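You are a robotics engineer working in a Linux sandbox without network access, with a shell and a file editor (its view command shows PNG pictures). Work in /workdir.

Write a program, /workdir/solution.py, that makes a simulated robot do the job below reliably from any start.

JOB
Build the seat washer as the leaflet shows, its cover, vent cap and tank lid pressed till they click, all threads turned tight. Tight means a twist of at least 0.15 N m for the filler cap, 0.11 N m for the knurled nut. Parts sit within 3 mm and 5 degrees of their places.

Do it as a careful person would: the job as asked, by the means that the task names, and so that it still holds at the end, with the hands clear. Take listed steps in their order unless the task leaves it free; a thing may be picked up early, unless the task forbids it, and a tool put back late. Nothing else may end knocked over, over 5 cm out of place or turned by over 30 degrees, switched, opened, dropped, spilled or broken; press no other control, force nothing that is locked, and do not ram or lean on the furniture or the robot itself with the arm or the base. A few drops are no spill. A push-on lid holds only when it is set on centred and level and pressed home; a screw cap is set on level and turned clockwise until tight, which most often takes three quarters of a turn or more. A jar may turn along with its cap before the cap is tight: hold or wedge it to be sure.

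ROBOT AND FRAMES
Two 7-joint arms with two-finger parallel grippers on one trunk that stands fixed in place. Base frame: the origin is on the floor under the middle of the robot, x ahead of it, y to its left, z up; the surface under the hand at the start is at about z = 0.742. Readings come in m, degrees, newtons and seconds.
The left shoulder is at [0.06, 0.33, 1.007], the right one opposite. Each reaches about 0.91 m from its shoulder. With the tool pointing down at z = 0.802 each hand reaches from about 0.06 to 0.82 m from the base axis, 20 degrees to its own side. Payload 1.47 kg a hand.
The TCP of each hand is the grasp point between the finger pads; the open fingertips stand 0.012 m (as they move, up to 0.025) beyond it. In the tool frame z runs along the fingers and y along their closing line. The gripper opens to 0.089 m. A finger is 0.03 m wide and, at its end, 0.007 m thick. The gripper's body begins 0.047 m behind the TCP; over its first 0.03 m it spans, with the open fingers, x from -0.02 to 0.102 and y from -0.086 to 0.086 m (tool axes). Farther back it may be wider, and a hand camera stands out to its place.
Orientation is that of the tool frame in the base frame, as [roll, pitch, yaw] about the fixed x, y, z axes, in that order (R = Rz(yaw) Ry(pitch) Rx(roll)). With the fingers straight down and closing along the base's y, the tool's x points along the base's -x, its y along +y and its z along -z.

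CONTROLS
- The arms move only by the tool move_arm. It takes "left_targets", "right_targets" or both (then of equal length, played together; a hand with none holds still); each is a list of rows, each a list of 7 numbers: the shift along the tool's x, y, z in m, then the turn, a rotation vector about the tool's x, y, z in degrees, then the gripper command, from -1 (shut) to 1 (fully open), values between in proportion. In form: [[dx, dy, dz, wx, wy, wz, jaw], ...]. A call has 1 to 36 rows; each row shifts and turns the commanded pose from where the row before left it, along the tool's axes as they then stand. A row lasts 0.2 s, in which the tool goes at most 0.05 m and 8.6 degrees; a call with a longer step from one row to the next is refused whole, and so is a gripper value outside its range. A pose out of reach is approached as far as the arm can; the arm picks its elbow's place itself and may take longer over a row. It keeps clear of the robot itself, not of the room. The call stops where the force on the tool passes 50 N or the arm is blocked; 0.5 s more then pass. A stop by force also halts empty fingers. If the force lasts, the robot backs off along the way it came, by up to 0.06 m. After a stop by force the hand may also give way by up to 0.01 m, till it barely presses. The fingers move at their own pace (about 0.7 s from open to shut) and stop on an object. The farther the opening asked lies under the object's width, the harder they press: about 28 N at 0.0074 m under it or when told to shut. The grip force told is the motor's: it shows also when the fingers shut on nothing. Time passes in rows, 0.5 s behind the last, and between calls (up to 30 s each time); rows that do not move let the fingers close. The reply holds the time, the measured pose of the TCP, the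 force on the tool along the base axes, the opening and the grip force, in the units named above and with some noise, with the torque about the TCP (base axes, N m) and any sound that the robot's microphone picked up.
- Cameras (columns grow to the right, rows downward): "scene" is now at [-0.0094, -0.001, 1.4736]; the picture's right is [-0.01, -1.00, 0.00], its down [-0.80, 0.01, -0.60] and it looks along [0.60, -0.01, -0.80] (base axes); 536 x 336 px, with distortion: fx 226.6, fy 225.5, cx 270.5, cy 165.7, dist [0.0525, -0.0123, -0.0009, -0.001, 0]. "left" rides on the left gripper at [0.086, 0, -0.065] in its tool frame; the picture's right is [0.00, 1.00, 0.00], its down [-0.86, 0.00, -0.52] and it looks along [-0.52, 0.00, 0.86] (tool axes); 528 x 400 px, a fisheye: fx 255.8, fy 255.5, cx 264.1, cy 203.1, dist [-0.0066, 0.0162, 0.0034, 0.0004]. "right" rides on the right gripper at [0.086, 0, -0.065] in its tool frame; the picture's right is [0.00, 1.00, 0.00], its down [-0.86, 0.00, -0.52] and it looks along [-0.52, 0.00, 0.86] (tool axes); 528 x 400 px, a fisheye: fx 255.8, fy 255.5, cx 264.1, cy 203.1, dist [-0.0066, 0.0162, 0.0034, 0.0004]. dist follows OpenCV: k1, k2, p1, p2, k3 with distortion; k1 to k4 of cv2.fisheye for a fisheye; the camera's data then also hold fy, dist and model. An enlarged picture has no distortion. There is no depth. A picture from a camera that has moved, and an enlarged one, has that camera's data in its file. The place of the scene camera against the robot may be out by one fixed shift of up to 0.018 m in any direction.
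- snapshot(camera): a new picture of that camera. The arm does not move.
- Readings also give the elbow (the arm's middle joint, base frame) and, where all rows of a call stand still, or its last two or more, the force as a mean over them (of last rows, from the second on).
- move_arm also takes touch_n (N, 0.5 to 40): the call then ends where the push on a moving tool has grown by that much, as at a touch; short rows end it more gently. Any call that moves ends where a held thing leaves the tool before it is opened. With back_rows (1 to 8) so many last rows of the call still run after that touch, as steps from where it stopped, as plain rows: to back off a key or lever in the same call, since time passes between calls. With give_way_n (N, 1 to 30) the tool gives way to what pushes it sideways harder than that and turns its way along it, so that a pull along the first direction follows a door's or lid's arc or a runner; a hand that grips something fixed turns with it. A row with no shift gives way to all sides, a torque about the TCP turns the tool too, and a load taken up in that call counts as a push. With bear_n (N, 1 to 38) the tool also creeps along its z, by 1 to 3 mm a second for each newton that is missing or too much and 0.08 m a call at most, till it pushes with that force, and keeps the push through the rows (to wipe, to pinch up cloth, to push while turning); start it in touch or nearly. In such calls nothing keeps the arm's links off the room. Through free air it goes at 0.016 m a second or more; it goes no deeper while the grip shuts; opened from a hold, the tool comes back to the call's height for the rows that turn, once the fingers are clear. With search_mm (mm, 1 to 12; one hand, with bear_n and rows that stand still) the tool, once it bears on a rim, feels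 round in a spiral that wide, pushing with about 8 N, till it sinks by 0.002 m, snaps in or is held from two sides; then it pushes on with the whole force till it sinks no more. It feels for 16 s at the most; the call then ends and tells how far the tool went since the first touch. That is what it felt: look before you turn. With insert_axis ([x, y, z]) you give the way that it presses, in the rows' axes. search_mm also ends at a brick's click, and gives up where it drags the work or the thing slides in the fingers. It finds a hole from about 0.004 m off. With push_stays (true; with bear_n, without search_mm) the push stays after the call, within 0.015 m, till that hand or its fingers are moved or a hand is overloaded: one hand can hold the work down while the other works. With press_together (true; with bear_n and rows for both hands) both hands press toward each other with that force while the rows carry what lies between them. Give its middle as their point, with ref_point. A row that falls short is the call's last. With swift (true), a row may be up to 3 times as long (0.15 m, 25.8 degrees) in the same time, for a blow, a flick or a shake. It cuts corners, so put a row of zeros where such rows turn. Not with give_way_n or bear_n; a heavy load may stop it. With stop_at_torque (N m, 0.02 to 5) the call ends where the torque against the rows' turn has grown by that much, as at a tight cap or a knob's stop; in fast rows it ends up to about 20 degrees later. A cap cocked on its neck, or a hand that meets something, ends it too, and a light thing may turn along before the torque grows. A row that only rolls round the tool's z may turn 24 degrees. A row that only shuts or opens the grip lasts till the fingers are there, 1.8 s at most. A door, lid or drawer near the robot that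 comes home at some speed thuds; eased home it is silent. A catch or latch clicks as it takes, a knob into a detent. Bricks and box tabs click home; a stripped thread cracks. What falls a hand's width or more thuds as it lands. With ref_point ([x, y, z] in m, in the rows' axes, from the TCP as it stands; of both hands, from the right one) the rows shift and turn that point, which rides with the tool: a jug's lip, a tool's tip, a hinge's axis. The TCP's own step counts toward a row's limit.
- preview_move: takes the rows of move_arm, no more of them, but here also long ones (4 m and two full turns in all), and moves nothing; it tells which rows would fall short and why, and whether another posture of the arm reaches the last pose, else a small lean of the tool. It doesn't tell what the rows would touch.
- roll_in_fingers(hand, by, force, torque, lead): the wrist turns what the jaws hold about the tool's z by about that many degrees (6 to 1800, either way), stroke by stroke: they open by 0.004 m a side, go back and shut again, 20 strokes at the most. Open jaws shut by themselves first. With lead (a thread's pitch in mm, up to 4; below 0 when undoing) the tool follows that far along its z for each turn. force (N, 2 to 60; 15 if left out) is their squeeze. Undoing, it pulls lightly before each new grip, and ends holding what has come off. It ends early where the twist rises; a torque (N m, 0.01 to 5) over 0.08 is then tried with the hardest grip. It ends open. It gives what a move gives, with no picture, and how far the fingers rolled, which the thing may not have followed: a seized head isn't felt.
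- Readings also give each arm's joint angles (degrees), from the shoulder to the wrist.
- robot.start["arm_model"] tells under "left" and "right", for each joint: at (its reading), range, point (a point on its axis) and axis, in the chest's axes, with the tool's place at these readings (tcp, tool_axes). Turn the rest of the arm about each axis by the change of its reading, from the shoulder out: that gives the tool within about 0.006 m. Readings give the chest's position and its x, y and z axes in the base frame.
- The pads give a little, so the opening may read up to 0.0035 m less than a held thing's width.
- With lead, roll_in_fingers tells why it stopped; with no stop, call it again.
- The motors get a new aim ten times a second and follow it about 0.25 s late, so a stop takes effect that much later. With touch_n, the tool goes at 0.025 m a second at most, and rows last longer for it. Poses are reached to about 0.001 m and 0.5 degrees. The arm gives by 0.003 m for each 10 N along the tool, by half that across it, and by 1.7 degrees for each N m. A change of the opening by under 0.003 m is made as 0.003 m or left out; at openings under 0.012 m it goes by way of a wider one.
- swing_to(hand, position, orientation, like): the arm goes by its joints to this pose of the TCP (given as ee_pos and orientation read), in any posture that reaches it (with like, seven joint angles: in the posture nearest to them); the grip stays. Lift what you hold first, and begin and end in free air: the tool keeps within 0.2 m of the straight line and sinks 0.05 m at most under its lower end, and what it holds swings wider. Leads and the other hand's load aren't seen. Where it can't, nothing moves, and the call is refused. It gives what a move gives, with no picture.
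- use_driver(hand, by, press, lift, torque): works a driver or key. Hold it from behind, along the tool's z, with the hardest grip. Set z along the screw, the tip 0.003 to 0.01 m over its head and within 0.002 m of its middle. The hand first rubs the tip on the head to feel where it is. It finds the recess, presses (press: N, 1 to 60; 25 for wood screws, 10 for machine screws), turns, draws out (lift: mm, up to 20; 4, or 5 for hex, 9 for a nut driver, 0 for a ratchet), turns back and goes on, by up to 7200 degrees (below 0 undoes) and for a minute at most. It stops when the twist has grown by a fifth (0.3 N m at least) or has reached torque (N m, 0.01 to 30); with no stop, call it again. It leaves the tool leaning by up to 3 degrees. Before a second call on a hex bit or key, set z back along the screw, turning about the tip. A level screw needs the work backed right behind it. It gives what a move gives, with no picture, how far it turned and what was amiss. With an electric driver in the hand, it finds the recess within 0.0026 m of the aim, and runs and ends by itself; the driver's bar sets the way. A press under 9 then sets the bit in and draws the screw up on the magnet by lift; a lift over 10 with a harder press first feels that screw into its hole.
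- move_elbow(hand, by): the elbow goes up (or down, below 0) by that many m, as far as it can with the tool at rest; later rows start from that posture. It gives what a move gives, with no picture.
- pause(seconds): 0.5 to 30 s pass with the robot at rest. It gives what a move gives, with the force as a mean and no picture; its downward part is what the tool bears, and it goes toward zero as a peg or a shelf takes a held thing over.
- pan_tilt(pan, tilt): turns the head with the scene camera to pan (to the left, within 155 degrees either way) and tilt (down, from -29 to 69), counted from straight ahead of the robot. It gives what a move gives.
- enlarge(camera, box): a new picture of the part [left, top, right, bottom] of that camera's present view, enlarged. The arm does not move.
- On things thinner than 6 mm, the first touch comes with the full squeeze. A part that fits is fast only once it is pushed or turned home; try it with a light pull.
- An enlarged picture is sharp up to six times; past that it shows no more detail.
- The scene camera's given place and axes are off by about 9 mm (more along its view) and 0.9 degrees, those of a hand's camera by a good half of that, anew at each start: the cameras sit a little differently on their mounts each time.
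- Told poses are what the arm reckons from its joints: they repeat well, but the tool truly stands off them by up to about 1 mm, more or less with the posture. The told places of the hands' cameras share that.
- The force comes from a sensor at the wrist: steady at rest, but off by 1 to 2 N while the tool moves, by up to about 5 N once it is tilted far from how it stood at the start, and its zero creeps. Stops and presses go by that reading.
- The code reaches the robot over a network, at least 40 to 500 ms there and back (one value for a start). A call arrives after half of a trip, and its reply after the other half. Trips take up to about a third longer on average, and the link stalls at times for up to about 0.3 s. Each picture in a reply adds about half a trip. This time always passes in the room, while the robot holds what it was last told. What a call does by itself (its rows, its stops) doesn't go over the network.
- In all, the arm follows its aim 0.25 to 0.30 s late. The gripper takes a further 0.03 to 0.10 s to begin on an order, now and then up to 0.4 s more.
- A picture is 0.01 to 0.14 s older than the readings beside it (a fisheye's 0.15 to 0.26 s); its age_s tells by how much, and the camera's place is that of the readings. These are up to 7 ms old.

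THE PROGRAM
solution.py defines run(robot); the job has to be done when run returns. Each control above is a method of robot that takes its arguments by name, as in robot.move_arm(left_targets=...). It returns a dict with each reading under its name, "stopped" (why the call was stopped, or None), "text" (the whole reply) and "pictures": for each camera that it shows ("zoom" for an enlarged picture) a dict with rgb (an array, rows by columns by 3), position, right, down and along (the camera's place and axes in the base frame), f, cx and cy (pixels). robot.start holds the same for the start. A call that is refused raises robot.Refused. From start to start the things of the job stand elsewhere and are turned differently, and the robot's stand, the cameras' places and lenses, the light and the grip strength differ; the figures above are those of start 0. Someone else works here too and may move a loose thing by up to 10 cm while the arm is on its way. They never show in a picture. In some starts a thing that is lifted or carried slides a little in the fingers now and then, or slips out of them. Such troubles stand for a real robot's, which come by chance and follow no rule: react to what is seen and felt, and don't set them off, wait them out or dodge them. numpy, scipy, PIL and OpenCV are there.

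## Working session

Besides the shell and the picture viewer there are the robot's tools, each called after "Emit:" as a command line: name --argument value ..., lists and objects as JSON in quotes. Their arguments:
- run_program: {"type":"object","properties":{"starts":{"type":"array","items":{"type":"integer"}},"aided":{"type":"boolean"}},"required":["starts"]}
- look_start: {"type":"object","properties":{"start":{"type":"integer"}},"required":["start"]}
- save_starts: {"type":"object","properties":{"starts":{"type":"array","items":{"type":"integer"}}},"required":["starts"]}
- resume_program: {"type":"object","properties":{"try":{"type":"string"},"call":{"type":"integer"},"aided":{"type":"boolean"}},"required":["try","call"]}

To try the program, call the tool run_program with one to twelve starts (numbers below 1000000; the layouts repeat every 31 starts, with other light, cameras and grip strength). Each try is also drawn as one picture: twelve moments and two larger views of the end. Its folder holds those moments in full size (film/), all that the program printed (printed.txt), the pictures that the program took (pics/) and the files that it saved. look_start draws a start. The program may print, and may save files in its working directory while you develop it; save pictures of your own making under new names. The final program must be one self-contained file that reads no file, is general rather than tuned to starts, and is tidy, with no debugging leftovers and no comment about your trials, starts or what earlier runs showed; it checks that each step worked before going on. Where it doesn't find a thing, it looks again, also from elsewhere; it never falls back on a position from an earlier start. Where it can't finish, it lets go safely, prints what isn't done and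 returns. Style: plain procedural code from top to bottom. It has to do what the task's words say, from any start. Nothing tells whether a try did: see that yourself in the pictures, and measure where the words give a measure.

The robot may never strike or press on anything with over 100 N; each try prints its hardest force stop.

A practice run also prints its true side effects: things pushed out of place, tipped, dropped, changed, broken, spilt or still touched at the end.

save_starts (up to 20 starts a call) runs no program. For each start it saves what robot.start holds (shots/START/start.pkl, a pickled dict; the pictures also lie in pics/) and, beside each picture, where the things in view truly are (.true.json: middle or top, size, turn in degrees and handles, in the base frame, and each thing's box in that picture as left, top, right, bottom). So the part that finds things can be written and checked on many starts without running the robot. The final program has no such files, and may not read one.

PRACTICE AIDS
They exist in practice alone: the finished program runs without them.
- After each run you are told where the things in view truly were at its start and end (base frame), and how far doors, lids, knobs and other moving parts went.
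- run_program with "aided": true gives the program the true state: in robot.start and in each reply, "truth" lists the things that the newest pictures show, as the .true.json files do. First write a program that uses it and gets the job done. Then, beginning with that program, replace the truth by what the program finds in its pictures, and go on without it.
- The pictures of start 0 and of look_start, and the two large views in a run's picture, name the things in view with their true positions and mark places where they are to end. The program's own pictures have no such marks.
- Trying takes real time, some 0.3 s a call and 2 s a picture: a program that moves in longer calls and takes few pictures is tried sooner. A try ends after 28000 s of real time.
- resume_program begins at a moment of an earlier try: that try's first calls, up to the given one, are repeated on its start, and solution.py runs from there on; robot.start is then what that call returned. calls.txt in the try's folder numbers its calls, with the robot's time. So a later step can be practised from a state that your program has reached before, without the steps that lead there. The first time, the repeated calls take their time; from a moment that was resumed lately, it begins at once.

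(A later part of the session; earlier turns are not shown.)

```bash
cd /workdir; cat src/h_threads* src/i_main* dev.py dv.py lg.py ctx.py sp.py ed.py
```

```text
# ---------------------------------------------------------------- making parts fast

# For each part that clicks: the opening of the fingers whose tips press on it, and the height at which they do.
CLICKS = {"cover": (42, 104), "vent": (30, 22), "lid": (4, 27.6)}
# For each thread: its pitch, and the twist to turn it to, which lies well over the one asked for.
THREADS = {"nut": (1.0, 0.15), "cap": (3.0, 0.21)}


def come_over(step, hand, pose, rise, gap):
    """Brings the hand over a pose in the frame of a fitted part, and looks where that part is exactly."""
    goal = leaned(hand, raised(things[step.name]["pose"] @ pose, rise))
    if np.linalg.norm((tool(hand) - goal)[:2, 3]) > 30 or angle_between(tool(hand)[:3, 2], goal[:3, 2]) > 15:
        swing(hand, at_height(hand, goal, HIGH))
    go(hand, goal)
    grip(hand, gap)
    check_seated(step, hand, step.rest)


def click(step):
    """Presses a part home with the fingertips."""
    name, (gap, top) = step.name, CLICKS[step.name]
    presses = np.array([shift(z=top) @ pointing(spin, tilt) @ shift(np.clip(3.5 * tilt, -14, 14), 0, -fingertip(gap))
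                        for spin in range(0, 360, 15) for tilt in range(-16, 17, 4)])
    poses = things[name]["pose"] @ presses
    cost = {hand: costs(hand, poses, gap, bodies(name), poses[0, :3, 3], 30, 4) + [miss(hand, pose) / 60 for pose in poses]
            for hand in SIDE}
    hand = min(SIDE, key=lambda hand: cost[hand].min())
    if not np.isfinite(cost[hand].min()):
        raise Trouble("no hand can press it")
    chosen = presses[cost[hand].argmin()]
    take_turn(hand)
    come_over(step, hand, chosen, 30, gap)
    on_it = things[name]["pose"] @ chosen
    go(hand, raised(on_it, 6), step=12)
    if not move(hand, raised(on_it, -7), step=2, touch_n=4)["stopped"]:
        raise Trouble("the fingertips missed it")
    for force in (22, 30, 38):
        press(hand, -Z, force, 8)
        if "snap" in now["heard"]:
            break
    go(hand, raised(on_it, 30), step=12)
    if "snap" not in now["heard"]:
        raise Trouble("it doesn't click")
    grip(hand, 60)
    check_seated(step, hand, 0)


def strokes_for(name, hand, others, most):
    """The longest clockwise run of holds, 10 degrees apart, in which the hand can turn a part where it sits."""
    pose, pinch, best = things[name]["pose"], PINCHES[name][0], []
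    facing = outward(hand, pose @ hold(pinch, 0, 0)) - bearing(pose[:3, 0])
    for tilt in range(0, 21, 4):
        holds = np.array([hold(pinch, facing + roll, tilt) for roll in range(140, -141, -10)])
        good = (spare_reach(hand, raised(pose @ holds, 8)) > 5) & (room(pose @ holds, pinch.width + 8, others) > 1)
        for first in sorted(range(len(good)), key=lambda k: abs(k + most / 2 - len(good) / 2)):
            count = np.argmin(np.r_[good[first:first + most], False])
            if count > len(best) + 1:
                best = holds[first:first + count]
    return best


def arc(hand, name, end):
    """Poses that lead the hand round a part's axis to the end pose."""
    middle, start = things[name]["pose"], tool(hand)
    roll = roll_between(hand, start, end)
    unrolled = turn(-middle[:3, 2] * roll, middle[:3, 3]) @ end
    shares = np.linspace(0, 1, int(abs(roll) / 19.5) + 2)[1:]
    return [turn(middle[:3, 2] * roll * k, middle[:3, 3]) @ between(hand, start, unrolled, k) for k in shares]


def come_round(step, hand, holds):
    """Brings the open fingers down round a part that sits on its thread."""
    if len(holds) < 4:
        raise Trouble("there is no room to turn it")
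    come_over(step, hand, holds[0], 30, PINCHES[step.name][0].width + 8)
    pose = things[step.name]["pose"] @ holds[0]
    go(hand, leaned(hand, raised(pose, 22)), step=12)
    lower(hand, pose)


def stroke(step, hand, holds, **options):
    """Rolls back round a part, grips it, turns it through the holds and lets go.

    Returns after how many degrees the turn was stopped, if it was.
    """
    name, pinch = step.name, PINCHES[step.name][0]
    start = things[name]["pose"]
    move(hand, *arc(hand, name, start @ holds[0]), bend=21, rest=2, swift=True)
    go(hand, start @ holds[0])
    grip(hand, pinch.width - pinch.squeeze)
    if not holding(hand, pinch):
        raise Trouble("the fingers missed it")
    lead = np.clip(height_over(place_of(step), start), 0, THREADS[name][0] * (len(holds) - 1) / 36)
    stopped = move(hand, *arc(hand, name, start @ shift(z=-lead) @ holds[-1]), **options)["stopped"]
    turned = abs(roll_between(hand, start @ holds[0], tool(hand)))
    things[name]["pose"] = start @ shift(z=-min(lead, THREADS[name][0] * turned / 360))
    grip(hand, pinch.width + 8)
    return turned if stopped else None


def steady_motor(hand):
    """Pinches the impeller from the side with the other hand, so that the motor can't turn along with the nut.

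    Returns the holds in which this hand can turn the nut beside it.
    """
    helper, impeller, pinch = other(hand), things["impeller"]["pose"], PINCHES["impeller"][0]
    toward = bearing(shoulder(helper) - impeller[:3, 3]) - bearing(impeller[:3, 0])
    best = (-np.inf, None, [])
    for aside in range(-60, 61, 10):
        for tilt in (50, 55, 60):
            pose = impeller @ shift(z=4) @ pointing(toward + aside, -tilt) @ shift(12.5, 0, 7 - fingertip(pinch.width))
            free = room(np.array([raised(pose, by) for by in (0, 30, 60)]), pinch.width + LEEWAY, bodies("impeller", "nut")).min()
            if free > 2:
                holds = strokes_for("nut", hand, bodies("nut") + [(hand_shape(pinch.width), pose)], 6)
                merit = 3 * len(holds) - 40 / free - abs(aside) / 20 - abs(tilt - 55) / 5
                if merit > best[0]:
                    best = (merit, pose, holds)
    _, pose, holds = best
    if len(holds) < 4:
        raise Trouble("there is no room to hold the motor")
    take_turn(helper)
    swing(helper, raised(pose, 170))
    grip(helper, pinch.width + LEEWAY)
    go(helper, raised(pose, 35))
    lower(helper, pose)
    take_hold(helper, pinch)
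    return holds


def screw(step):
    """Turns a part that rests on the start of its thread down until it is tight."""
    name, pinch, (pitch, torque) = step.name, PINCHES[step.name][0], THREADS[step.name]
    hand = max(SIDE, key=lambda hand: spare_reach(hand, place_of(step) @ hold(pinch, 0, 0)))
    take_turn(hand)
    holds = strokes_for(name, hand, bodies(name), 29 if name == "nut" else 14)
    come_round(step, hand, holds)
    if name == "nut":
        turns = np.clip(height_over(place_of(step), things[name]["pose"]) + 2, 0, step.rest + 1) / pitch
        for _ in range(int(np.ceil(turns * 36 / (len(holds) - 1)))):
            stroke(step, hand, holds, bend=21, rest=1, swift=True)
        let_go(hand, pinch)
        holds = steady_motor(hand)
        come_round(step, hand, holds)
    before = None
    for _ in range(40):
        stop = stroke(step, hand, holds, bend=4, stop_at_torque=torque)
        if before is not None and stop is not None and stop < 30:
            break
        before = stop
    else:
        raise Trouble("it doesn't get tight")
    let_go(hand, pinch)
    check_seated(step, hand, 0)
    if name == "nut":
        park(hand)
        let_go(other(hand), PINCHES["impeller"][0])
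# ---------------------------------------------------------------- the job

def clear_hands():
    """Puts down what is held and takes both hands up."""
    held = now["held"]
    if held and holding(held.hand, held.pinch):
        places = [shift(*place) @ turn(Z * bearing(held_pose()[:3, 0])) for place in free_places(held.name, bodies(held.name))]
        on_table = lying(held.start) or held.start[2, 3] < FLOOR + 8
        set_down(next((pose for pose in [held.start] * int(on_table) + places if within_room(pose, 30)), held.start))
    elif held:
        things[held.name]["pose"] = shift(*held_pose()[:2, 3], FLOOR)
        now.update(held=None, lost=held.name)
    for hand in sorted(SIDE, key=lambda hand: -tool(hand)[2, 3]):
        if now["reply"][hand + "_grasp_force"] > 0.5:
            grip(hand, opening(hand) + 10)
        withdraw(hand)


def fit(step):
    """Does one step of the leaflet, starting it afresh when something goes wrong."""
    for attempt in range(7):
        try:
            clear_hands()
            for name in (now["lost"], None if step.name in things else step.name):
                if name:
                    seek(name)
            now["lost"] = None
            if not things[step.name]["fitted"]:
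                put_on(step)
            if step.fastening == "click":
                click(step)
            if step.fastening == "thread":
                screw(step)
            return
        except (Trouble, now["robot"].Refused) as trouble:
            print(f"{step.name}: {trouble}")
    raise Trouble(f"the {step.name} can't be fitted")


def run(robot):
    things.clear()
    now.update(robot=robot, reply=robot.start, mount={}, told={},
               asked=dict.fromkeys(SIDE, FULLY_OPEN), held=None, lost=None, heard="")
    to_do = list(STEPS)
    try:
        for hand in SIDE:
            calibrate(hand)
        survey()
        while to_do:
            fit(to_do[0])
            to_do.pop(0)
    except (Trouble, robot.Refused) as trouble:
        print(f"Giving up: {trouble}.")
    try:
        clear_hands()
        for hand in SIDE:
            park(hand)
    except (Trouble, robot.Refused) as trouble:
        print(f"The hands aren't parked: {trouble}.")
    print("Not done: " + ", ".join(step.name for step in to_do) if to_do else "The seat washer is built.")

# ================================================================ development hooks
import pickle, time, base64, traceback, os
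np.set_printoptions(precision=2, suppress=True, linewidth=170)
DEV = {"calls": 0, "pics": 0, "truth": {}, "items": {}}
LOG = open("log.txt", "w")
def note(*a):
    LOG.write(' '.join(map(str, a)) + '\n'); LOG.flush()
def pstr(T): return '%s tilt %.1f yaw %.1f' % (T[:3, 3].round(2), angle_between(T[:3, 2], Z), bearing(T[:3, 0]))
def dstr(a, b):
    d = inverse(a) @ b
    return 'd%s r%s' % ((b - a)[:3, 3].round(2), turn_of(b @ inverse(a)).round(2))
_call = call
def call(control, **k):
    DEV["calls"] += 1
    try:
        r = _call(control, **k)
    except Exception as e:
        note('#%d' % DEV["calls"], control, 'REFUSED', e); raise
    if r.get("truth"): DEV["truth"] = r["truth"]
    if "clock" in r:
        h = k.get("hand") or ("left" if "left_targets" in k else "right" if "right_targets" in k else DEV.get("hand", "left"))
        DEV["hand"] = h
        opts = {a: (np.round(b, 2).tolist() if isinstance(b, list) else b) for a, b in k.items() if a not in ("hand", "position", "orientation", "like") and not a.endswith("_targets")}
        extra = {a: b for a, b in r.items() if a not in DEV["keys"] and "joints allow" not in a and not a.startswith("stopped") and "mean force" not in a}
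        note('#%d' % DEV["calls"], '%.0fs' % r["clock"], control[:5], h[0].upper(), len(k.get(h + "_targets", "")), opts or '', (np.array(r[h + "_ee_pos"]) * 1000).round(1).tolist(),
             'F', r[h + "_contact_force"], 'Tz', r[h + "_wrist_torque"][2], 'g %.1f' % (r[h + "_finger_gap"] * 1000), r[h + "_grasp_force"],
             ('J%s' % np.round(r[h + "_joint angles"]).astype(int).tolist()) if len(k.get(h + "_targets", "123456789")) > 8 and control != "pause" else '', (r["stopped"] or '').replace("the force on the tool changed by as much as was asked","TOUCH").split("; the commanded")[0], extra or '')
    return r
_enlarged = enlarged
def enlarged(hand, box, rows=None):
    p = _enlarged(hand, box, rows); DEV["pics"] += 1; p["id"] = DEV["calls"]; p["hand"] = hand
    ok, png = cv2.imencode('.png', p["rgb"])
    pickle.dump(dict({k: v for k, v in p.items() if k not in ("tone", "fields", "noise", "rgb")}, png=png, things=pickle.loads(pickle.dumps(things)), truth=DEV["truth"],
                     now=plain_now()), open("p%04d.pkl" % p["id"], "wb"))
    note('#%d' % DEV["calls"], 'picture', hand)
    return p
def plain_now():
    d = {k: v for k, v in now.items() if k not in ("robot", "reply")}
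    if d.get("held"): d["held"] = tuple(tuple(x) if isinstance(x, tuple) else x for x in d["held"])
    return d
def _mark(picture, name):
    if "id" in picture:
        with open("p%04d.pkl" % picture["id"], "ab") as f: pickle.dump((name, things[name]["pose"]), f)
def _mark2(picture, pose):
    if "id" in picture:
        with open("p%04d.pkl" % picture["id"], "ab") as f: pickle.dump(("base", pose), f)
_askew = sight_askew
def sight_askew(picture, name, *a, **k):
    s = _askew(picture, name, *a, **k); note('   askew', name, round(s, 2), pstr(things[name]["pose"])); _mark(picture, name); return s
_sight = sight
def sight(picture, name, *a, **k):
    before = things[name]["pose"]; s = _sight(picture, name, *a, **k)
    note('   sight', name, s if not isinstance(s, float) else round(s, 2), dstr(before, things[name]["pose"]), pstr(things[name]["pose"])); _mark(picture, name)
    return s
_sight_held = sight_held
def sight_held(picture, name, in_hand, *a, **k):
    s = _sight_held(picture, name, in_hand, *a, **k); d = inverse(picture["tool"]) @ things[name]["pose"]
    note('   held', name, s if not isinstance(s, float) else round(s, 2), dstr(in_hand, d)); _mark(picture, name)
    return s
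def checkpoint(tag, **extra):
    note('=== checkpoint', tag, 'call', DEV["calls"])
    pickle.dump(dict(now=plain_now(), things=things, calls=DEV["calls"], extra=extra), open("state_%s.pkl" % tag.replace(' ', '_'), "wb"))
def dev_begin(robot):
    DEV["keys"] = set(robot.start) | {"truth", "taken"}
    DEV["keys"] = {k for k in DEV["keys"] if k.startswith(("left_", "right_", "chest", "head")) or k in ("stopped", "text", "clock", "pictures", "arm_model", "truth")}
    if RESUME:
        s = pickle.loads(base64.b64decode(RESUME)); now.update(s["now"]); things.update(s["things"]); DEV["calls"] = s["calls"]
        now.update(robot=robot, reply=robot.start)
        if now["held"]: now["held"] = Plan(*now["held"])._replace(pinch=Pinch(*now["held"][3]))
        return s["extra"]
TRUE = {"washer base": "base", "clean tank": "clean", "strainer": "strainer", "waste tank": "waste", "float": "float", "motor boot": "boot", "motor": "motor", "impeller": "impeller",
        "foam filter": "foam", "brush nozzle": "nozzle", "filler cap": "cap", "tank lid": "lid", "knurled nut": "nut", "motor cover": "cover", "tank seal": "seal", "vent cap": "vent"}

DEBUG = True
def true_of(kind, near):
    c = [t for t in DEV["truth"] if TRUE.get(t["name"]) == kind]
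    return min(c, key=lambda t: np.linalg.norm(np.array(t["centre"]) * 1000 - near)) if c else None
def true_note(name):
    t = true_of(things[name]["kind"], middle_of(name))
    if t: note('      true-minus-mine', name, (np.array(t["centre"]) * 1000 - middle_of(name)).round(1), 'true', t["centre"], 'tilt', t["tilt"], 'yaw', t["yaw"])
def _wrap(fname, before=None, after=None):
    f = globals()[fname]
    def g(*a, **k):
        if before: before(*a, **k)
        r = f(*a, **k)
        if after: after(r, *a, **k)
        return r
    globals()[fname] = g
def _plan_note(r, step):
    p, final = r
    note('PLAN', p.name, 'final' if final else 'RELAY', '%.0f' % p.cost, p.hand, 'pinch', p.pinch.width, 'tilt %.0f' % angle_between(p.hold[:3, 2], -Z), 'from', p.start[:3, 3].round(), 'roll %.0f' % wrist_roll(p.hand, p.start @ p.hold), 'to', p.goal[:3, 3].round(), 'roll %.0f' % wrist_roll(p.hand, p.goal @ p.hold))
_wrap('plan_step', after=_plan_note)
_wrap('fit', before=lambda step: checkpoint(step.name, first=STEPS.index(step)))
_wrap('search', after=lambda r, P, kind, *a: note('   search', kind, len(P), '%.2f' % r[0], '' if r[1] is None else pstr(r[1])))
_wrap('see_held', after=lambda r, p: true_note(now["held"].name))
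_wrap('sight_loose', after=lambda r, p, name: true_note(name))
_wrap('check_seated', after=lambda r, step, *a: true_note(step.name))
_wrap('press', after=lambda r, *a, **k: now["held"] and note('   pressed', now["held"].name, [dstr(place_of(s, held_pose()), held_pose()) for s in STEPS if s.name == now["held"].name]))
_wrap('stroke', after=lambda r, *a, **k: note('   stroke', r))
_wrap('calibrate', after=lambda r, h: note('mount', h, dstr(CAMERA_MOUNT, now["mount"][h])))
_print = print
def print(*a):
    _print(*a); note('!!!', *a)
_run = run
def run(robot):
    try:
        extra = dev_begin(robot)
        if not RESUME: return _run(robot)
        for step in STEPS[extra["first"]:LAST]: fit(step)
        clear_hands()
    except Exception as e:
        note(traceback.format_exc()); _print('CRASH', repr(e)[:200])
LAST = 99
import glob,pickle,sys,time
for f in sorted(glob.glob('/workdir/src/[a-y]_*.py')): exec(compile(open(f).read(),f,'exec'))
from mont import mont
np.set_printoptions(precision=2,suppress=True,linewidth=170)
def oldpic(p,mount=None):
    T=np.eye(4);T[:3,3]=p['tool'][0]*1000;T[:3,:3]=p['tool'][1]
    return develop(dict(rgb=p['rgb'],f=p['f'],centre=np.array([p['cx'],p['cy']]),tool=T,camera=T@(CAMERA_MOUNT if mount is None else mount),gap=p.get('gap',.0888)*1000))
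def oldmount(c):
    return CAMERA_MOUNT@shift(*c[:3]*1000)@turn(np.degrees(c[3:]))
def overlay(pic,items,sc=1,gamma=False):
    im=pic['rgb']
    if gamma: im=(np.sqrt(im/255.)*255).astype(np.uint8)
    im=cv2.resize(im,None,fx=sc,fy=sc,interpolation=cv2.INTER_CUBIC)
    for model,pose,others in items:
        for p in pixels(pic,carry(pose,outline(pic,model,pose,others)[:,:3])):
            cv2.circle(im,(int(((p[0]+.5)*sc-.5)*16),int(((p[1]+.5)*sc-.5)*16)),14,(255,0,255),-1,cv2.LINE_AA,4)
    return im
def pstr(T): return '%s tilt %.1f yaw %.1f'%(T[:3,3].round(2),angle_between(T[:3,2],Z),bearing(T[:3,0]))
def fitparams(make,g,pics,poses,slack=(5,5,1.0,.3,.3,10),prior=0.3):
    """fit named dimensions of a model (edges only) over pictures"""
    from scipy.optimize import least_squares
    K=list(g);x0=np.array([g[k] for k in K],float);x=x0.copy();P0=list(poses);poses=list(poses);n=len(pics)
    for w in(2,1.5,1.0,.7,.5,.5):
        m=make(dict(zip(K,x)));M=[]
        for i,p in enumerate(pics):
            eye=p['camera'][:3,3];E=m['edges'];W=carry(poses[i],E[:,:3])
            ok=in_frame(p,pixels(p,W))&unhidden(W,eye,m,poses[i],-.35)&unhidden(W,eye,hand_shape(p['gap']),p['tool'],-.1)
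            at,nr=edge_normals(p,poses[i],E);d,s=nearest_edges(p,at,nr,max(1.5,w*pixels_per_mm(p,poses[i][:3,3])));M.append((at+nr*d[:,None],nr,ok&(s>2)))
        def mk(i,d): return shift(*d[:3])@turn(d[3:],P0[i][:3,3])@P0[i]
        def res(v):
            E=make(dict(zip(K,v)))['edges'];D=v[len(K):].reshape(n,6)
            return np.concatenate([((pixels(p,carry(mk(i,D[i]),E[:,:3]))-M[i][0])*M[i][1]).sum(1)*M[i][2] for i,p in enumerate(pics)]+[(v[:len(K)]-x0)*prior,(D/slack).ravel()*2])
        D=np.zeros(n*6) if w==2 else v[len(K):]
        v=least_squares(res,np.r_[x,D],loss='soft_l1',f_scale=.6,max_nfev=12).x;x=v[:len(K)];poses=[mk(i,v[len(K):].reshape(n,6)[i]) for i in range(n)]
    return dict(zip(K,x.round(2).tolist())),poses
def loadpic(run,i):
    f=open('/workdir/runs/%s/p%04d.pkl'%(run,i),'rb');p=pickle.load(f);p['rgb']=cv2.imdecode(p['png'],1);p['marks']=[]
    if int(run[:3])<30: p['camera']=p['tool']@FINGER_OFFSET@inverse(p['tool'])@p['camera']
    while True:
        try: p['marks'].append(pickle.load(f))
        except EOFError: break
    return develop(p)
def restore(p):
    things.clear();things.update(pickle.loads(pickle.dumps(p['things'])));now.update(p['now'])
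def showpics(run,ids,out='v.png',cols=3,sc=1,dots=True,gamma=True):
    ims=[]
    for i in ids:
        p=loadpic(run,i);restore(p)
        for n,T in p['marks']: things[n]['pose']=T
        ims.append(overlay(p,[(*body(n),bodies(n)) for n in dict(p['marks'])] if dots else [],1,gamma)[::-1,::-1])
    mont(ims,out,cols,sc)
import json
TRUE = {"washer base": "base", "clean tank": "clean", "strainer": "strainer", "waste tank": "waste", "float": "float", "motor boot": "boot", "motor": "motor", "impeller": "impeller",
        "foam filter": "foam", "brush nozzle": "nozzle", "filler cap": "cap", "tank lid": "lid", "knurled nut": "nut", "motor cover": "cover", "tank seal": "seal", "vent cap": "vent"}
def truth(s):
    d={}
    for c in ('scene','left','right'):
        t=json.load(open(f'/workdir/shots/{s}/pics/000_{c}.true.json'))
        for x in [v for v in t.values() if isinstance(v,list)][0] if isinstance(t,dict) else t: d[(x['name'],tuple(x['centre']))]=x
    return list(d.values())
def scene(s):
    things.clear()
    for t in truth(s):
        k=TRUE[t["name"]];n=k
        if k=="seal": n="second seal" if "first seal" in things else "first seal"
        T=shift(t["centre"][0]*1000,t["centre"][1]*1000,742)@turn(Z*t["yaw"])
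        if t.get('tilt',0)>45: T=raised(T,29)@turn(Y*90)@shift(z=-52)
        things[n]={"kind":k,"pose":T,"fitted":False}
    P=np.array([t["pose"][:2,3] for t in things.values()]);now["area"]=(P.min(0)-30,P.max(0)+30);now['floor']=742
import os
def surveypics(run):
    ids=sorted(int(f[1:5]) for f in os.listdir('/workdir/runs/'+run) if f[0]=='p' and f.endswith('.pkl'))
    P=[loadpic(run,i) for i in ids[4:10]];T={}
    for p in P:
        for t in p['truth']:
            if t['name'] in TRUE: T[(t['name'],tuple(t['centre']))]=t
    return P,list(T.values())
DEBUG=False
def note(*a): print(*a)
def _mark2(*a): pass
def dstr(a,b): return 'd%s r%s'%((b-a)[:3,3].round(2),turn_of(b@inverse(a)).round(2))
def picids(run): return sorted(int(f[1:5]) for f in os.listdir('/workdir/runs/'+run) if f[0]=='p' and f.endswith('.pkl'))
def rawpic(run,i):
    f=open('/workdir/runs/%s/p%04d.pkl'%(run,i),'rb');p=pickle.load(f);p['marks']=[]
    while True:
        try: p['marks'].append(pickle.load(f))
        except EOFError: break
    return p
def tr(p,kind,near=None):
    c=[t for t in p['truth'] if TRUE.get(t['name'])==kind]
    return min(c,key=lambda t:0 if near is None else np.linalg.norm(np.array(t['centre'])*1000-near)) if c else None
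import sys,re
# compact log: lg.py run [from_tag [to_tag]] ; only non-call lines
L=open('/workdir/runs/%s/log.txt'%sys.argv[1]).read().split('\n')
pat=sys.argv[2] if len(sys.argv)>2 else 'PLAN|!!!|held|pressed|seated|Trace|Error'
last=''
for l in L:
    if l.startswith('#'): last=l.split()[0]
    if re.search(pat,l): print(last if not l.startswith('#') else '',re.sub(r'\s+',' ',l)[:int(sys.argv[3]) if len(sys.argv)>3 else 130])
import sys,re
# ctx.py run pattern before after [nth] [width]
L=open('/workdir/runs/%s/log.txt'%sys.argv[1]).read().split('\n')
k=[i for i,l in enumerate(L) if re.search(sys.argv[2],l)][int(sys.argv[5]) if len(sys.argv)>5 else 0]
for l in L[max(k-int(sys.argv[3]),0):k+int(sys.argv[4])+1]:
    l=re.sub(r'\s+',' ',l);l=re.sub(r"J\[.*?\]|Tz \S+|'insert_axis': \[.*?\]|move_ | \((right|left) hand\)","",l).replace("'","").replace('[ ','[');print(l[:int(sys.argv[6]) if len(sys.argv)>6 else 150])
exec(open('/workdir/dv.py').read())
a=sys.argv
ids=[int(x) for x in a[2].split(',')]
showpics(a[1],ids,cols=int(a[3]) if len(a)>3 else min(3,len(ids)),sc=float(a[4]) if len(a)>4 else 1,dots=not(len(a)>5))
def sub(f,a,b):
    f='/workdir/src/'+[x for x in __import__('os').listdir('/workdir/src') if x.startswith(f)][0]
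    s=open(f).read();assert s.count(a)==1,(f,a,s.count(a));open(f,'w').write(s.replace(a,b))
def redef(f,name,new):
    import re
    f='/workdir/src/'+[x for x in __import__('os').listdir('/workdir/src') if x.startswith(f)][0]
    s=open(f).read();m=re.search(r'^def %s\(.*?(?=^\S|\Z)'%name,s,re.S|re.M);assert m,name
    tail=m.group(0)[len(m.group(0).rstrip('\n')):]
    open(f,'w').write(s[:m.start()]+(new.strip('\n')+tail if new else '')+s[m.end():])
```

```bash
cd /workdir; ls runs | tail -12; for s in 1 5 8; do echo == $s; python3 ctx.py 034_start$s 'fingers missed' 16 1 0 170; done
```

```text
030_start5
031_start5
032_start5
033_start5
034_start1
034_start2
034_start4
034_start5
034_start6
034_start7
034_start8
034_start9
== 1
 seated lid 0.82 d[1.4 0.57 -0.94] r[-0.25 -1.47 0.37]
 true-minus-mine lid [0.9 -0.2 -0.1] true [0.699, -0.139, 0.878] tilt 0 yaw -92.0
=== checkpoint nozzle call 535
#536 1153s R 5 [710.9, -138.8, 1008.2] F [0.3, -0.6, -0.2]  g 60.4 0.1 
PLAN nozzle RELAY 18 right pinch 12.6 tilt 0 from [639. -234. 742.] roll -109 to [489. 165. 742.] roll -49
#537 1157s swing R 0 [638.7, -234.3, 992.4] F [0.0, -0.5, -0.1]  g 60.4 0.1  
#538 1158s R 3 [638.9, -234.2, 992.4] F [0.0, -0.4, 0.0]  g 26.4 0.0 
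#539 picture right
#540 1161s R 5 [638.6, -233.8, 873.6] F [0.1, -1.0, -0.4]  g 26.4 0.1 
#541 1163s R 5 {touch_n: 5} [638.6, -233.7, 863.8] F [0.1, -0.7, 0.0]  g 26.4 0.1 
#542 picture right
 sight nozzle 0.76 d[2.71 1.52 -0.85] r[0.06 0.1 -0.13] [641.32 -232.18 741.15] tilt 0.1 yaw 80.3
 askew nozzle 0 [641.32 -232.18 741.15] tilt 0.1 yaw 80.3
 true-minus-mine nozzle [0.6 -0.8 0.8] true [0.642, -0.233, 0.786] tilt 0 yaw -100.0
#543 1166s R 10 {touch_n: 5} [641.4, -231.9, 828.3] F [0.1, -0.8, 0.0]  g 26.4 0.0  
#544 1169s R 5 [641.5, -231.9, 828.4] F [0.1, -0.7, -0.1]  g 16.0 26.3 
!!! nozzle: the fingers missed it
#545 1170s R 3 [641.5, -231.9, 828.5] F [0.1, -0.8, 0.0]  g 26.0 0.1 
== 5
 seated float 0.82 d[1.03 -0.17 1.77] r[-0.25 -1.07 0. ]
 true-minus-mine float [0. 0.4 -1.6] true [0.783, -0.188, 0.85] tilt 0 yaw -178.0
=== checkpoint lid call 478
#479 1049s R 5 [782.4, -188.9, 991.2] F [0.0, 0.8, 0.2]  g 38.0 0.1 
PLAN lid final 26 right pinch 48 tilt 12 from [663. -385. 742.] roll 17 to [782. -188. 865.] roll -16
#480 1051s swing R 0 [664.2, -384.7, 992.5] F [0.4, 1.2, 0.8]  g 38.0 0.0  
#481 1053s R 3 [664.0, -384.6, 991.6] F [-0.2, 0.6, 0.8]  g 61.9 0.1 
#482 picture right
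#483 1055s R 5 [664.6, -384.7, 871.9] F [-0.1, 0.6, 0.4]  g 61.9 0.0 
#484 1059s R 17 {touch_n: 5} [664.1, -384.5, 800.0] F [0.2, 0.4, 0.4]  g 61.9 0.0  
#485 picture right
 sight lid 0.65 d[1.04 -0.29 -0.4 ] r[0.19 0.09 0.47] [664.35 -385.03 741.6 ] tilt 0.2 yaw 11.0
 askew lid 0.78 [665.83 -385.48 744.4 ] tilt 0.6 yaw 10.5
 true-minus-mine lid [-2. 0.5 -2.1] true [0.664, -0.385, 0.756] tilt 0 yaw 11.0
#486 1062s R 7 {touch_n: 5} [667.3, -385.0, 783.4] F [0.5, 0.6, 0.4]  g 61.9 0.1 
#487 1064s R 5 [667.4, -384.8, 783.8] F [0.4, 0.5, 0.9]  g 52.1 26.1 
!!! lid: the fingers missed it
#488 1066s R 3 [667.4, -384.8, 783.8] F [0.4, 0.4, 0.6]  g 61.9 0.0 
== 8
#562 1143s R 3 [451.9, -39.6, 1016.2] F [0.5, 0.4, 0.2]  g 88.5 0.0 
#563 picture right
 search nozzle 9 0.28 [789.42 -190.51 742. ] tilt 0.0 yaw 75.1
PLAN nozzle final 44 right pinch 54.2 tilt 16 from [789. -191. 742.] roll -28 to [560. -139. 768.] roll -22
#564 1170s swing R 0 [785.4, -189.8, 991.8] F [0.5, 0.6, 0.2]  g 88.5 0.0  
#565 1172s R 3 [785.7, -189.1, 992.0] F [0.4, 0.4, 0.2]  g 68.5 0.0 
#566 picture right
 search nozzle 1 0.27 [865.47 -221.76 742. ] tilt 0.0 yaw 169.0
#567 1176s R 5 [785.6, -189.7, 872.1] F [0.4, 0.3, 0.1]  g 68.5 0.1 
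#568 1178s R 5 {touch_n: 5} [785.1, -189.3, 860.6] F [0.4, 0.4, 0.1]  g 68.5 0.0 
#569 picture right
 sight nozzle 0 d[0. 0. 0.] r[0. 0. -0.] [789.42 -190.51 742. ] tilt 0.0 yaw 75.1
 askew nozzle 0.46 [774.77 -177.2 751.75] tilt 25.6 yaw 75.8
 true-minus-mine nozzle [-226.3 52.4 18.6] true [0.561, -0.139, 0.81] tilt 0 yaw 92.0
#570 1181s R 9 {touch_n: 5} [783.0, -190.7, 834.4] F [0.6, 0.4, 0.2]  g 68.5 0.1  
#571 1184s R 5 [783.0, -190.7, 834.6] F [0.6, 0.4, 0.3]  g 46.5 0.0 
!!! nozzle: the fingers missed it
#572 1186s R 7 [782.7, -190.8, 992.0] F [0.5, 0.3, 0.1]  g 46.5 0.1 
```

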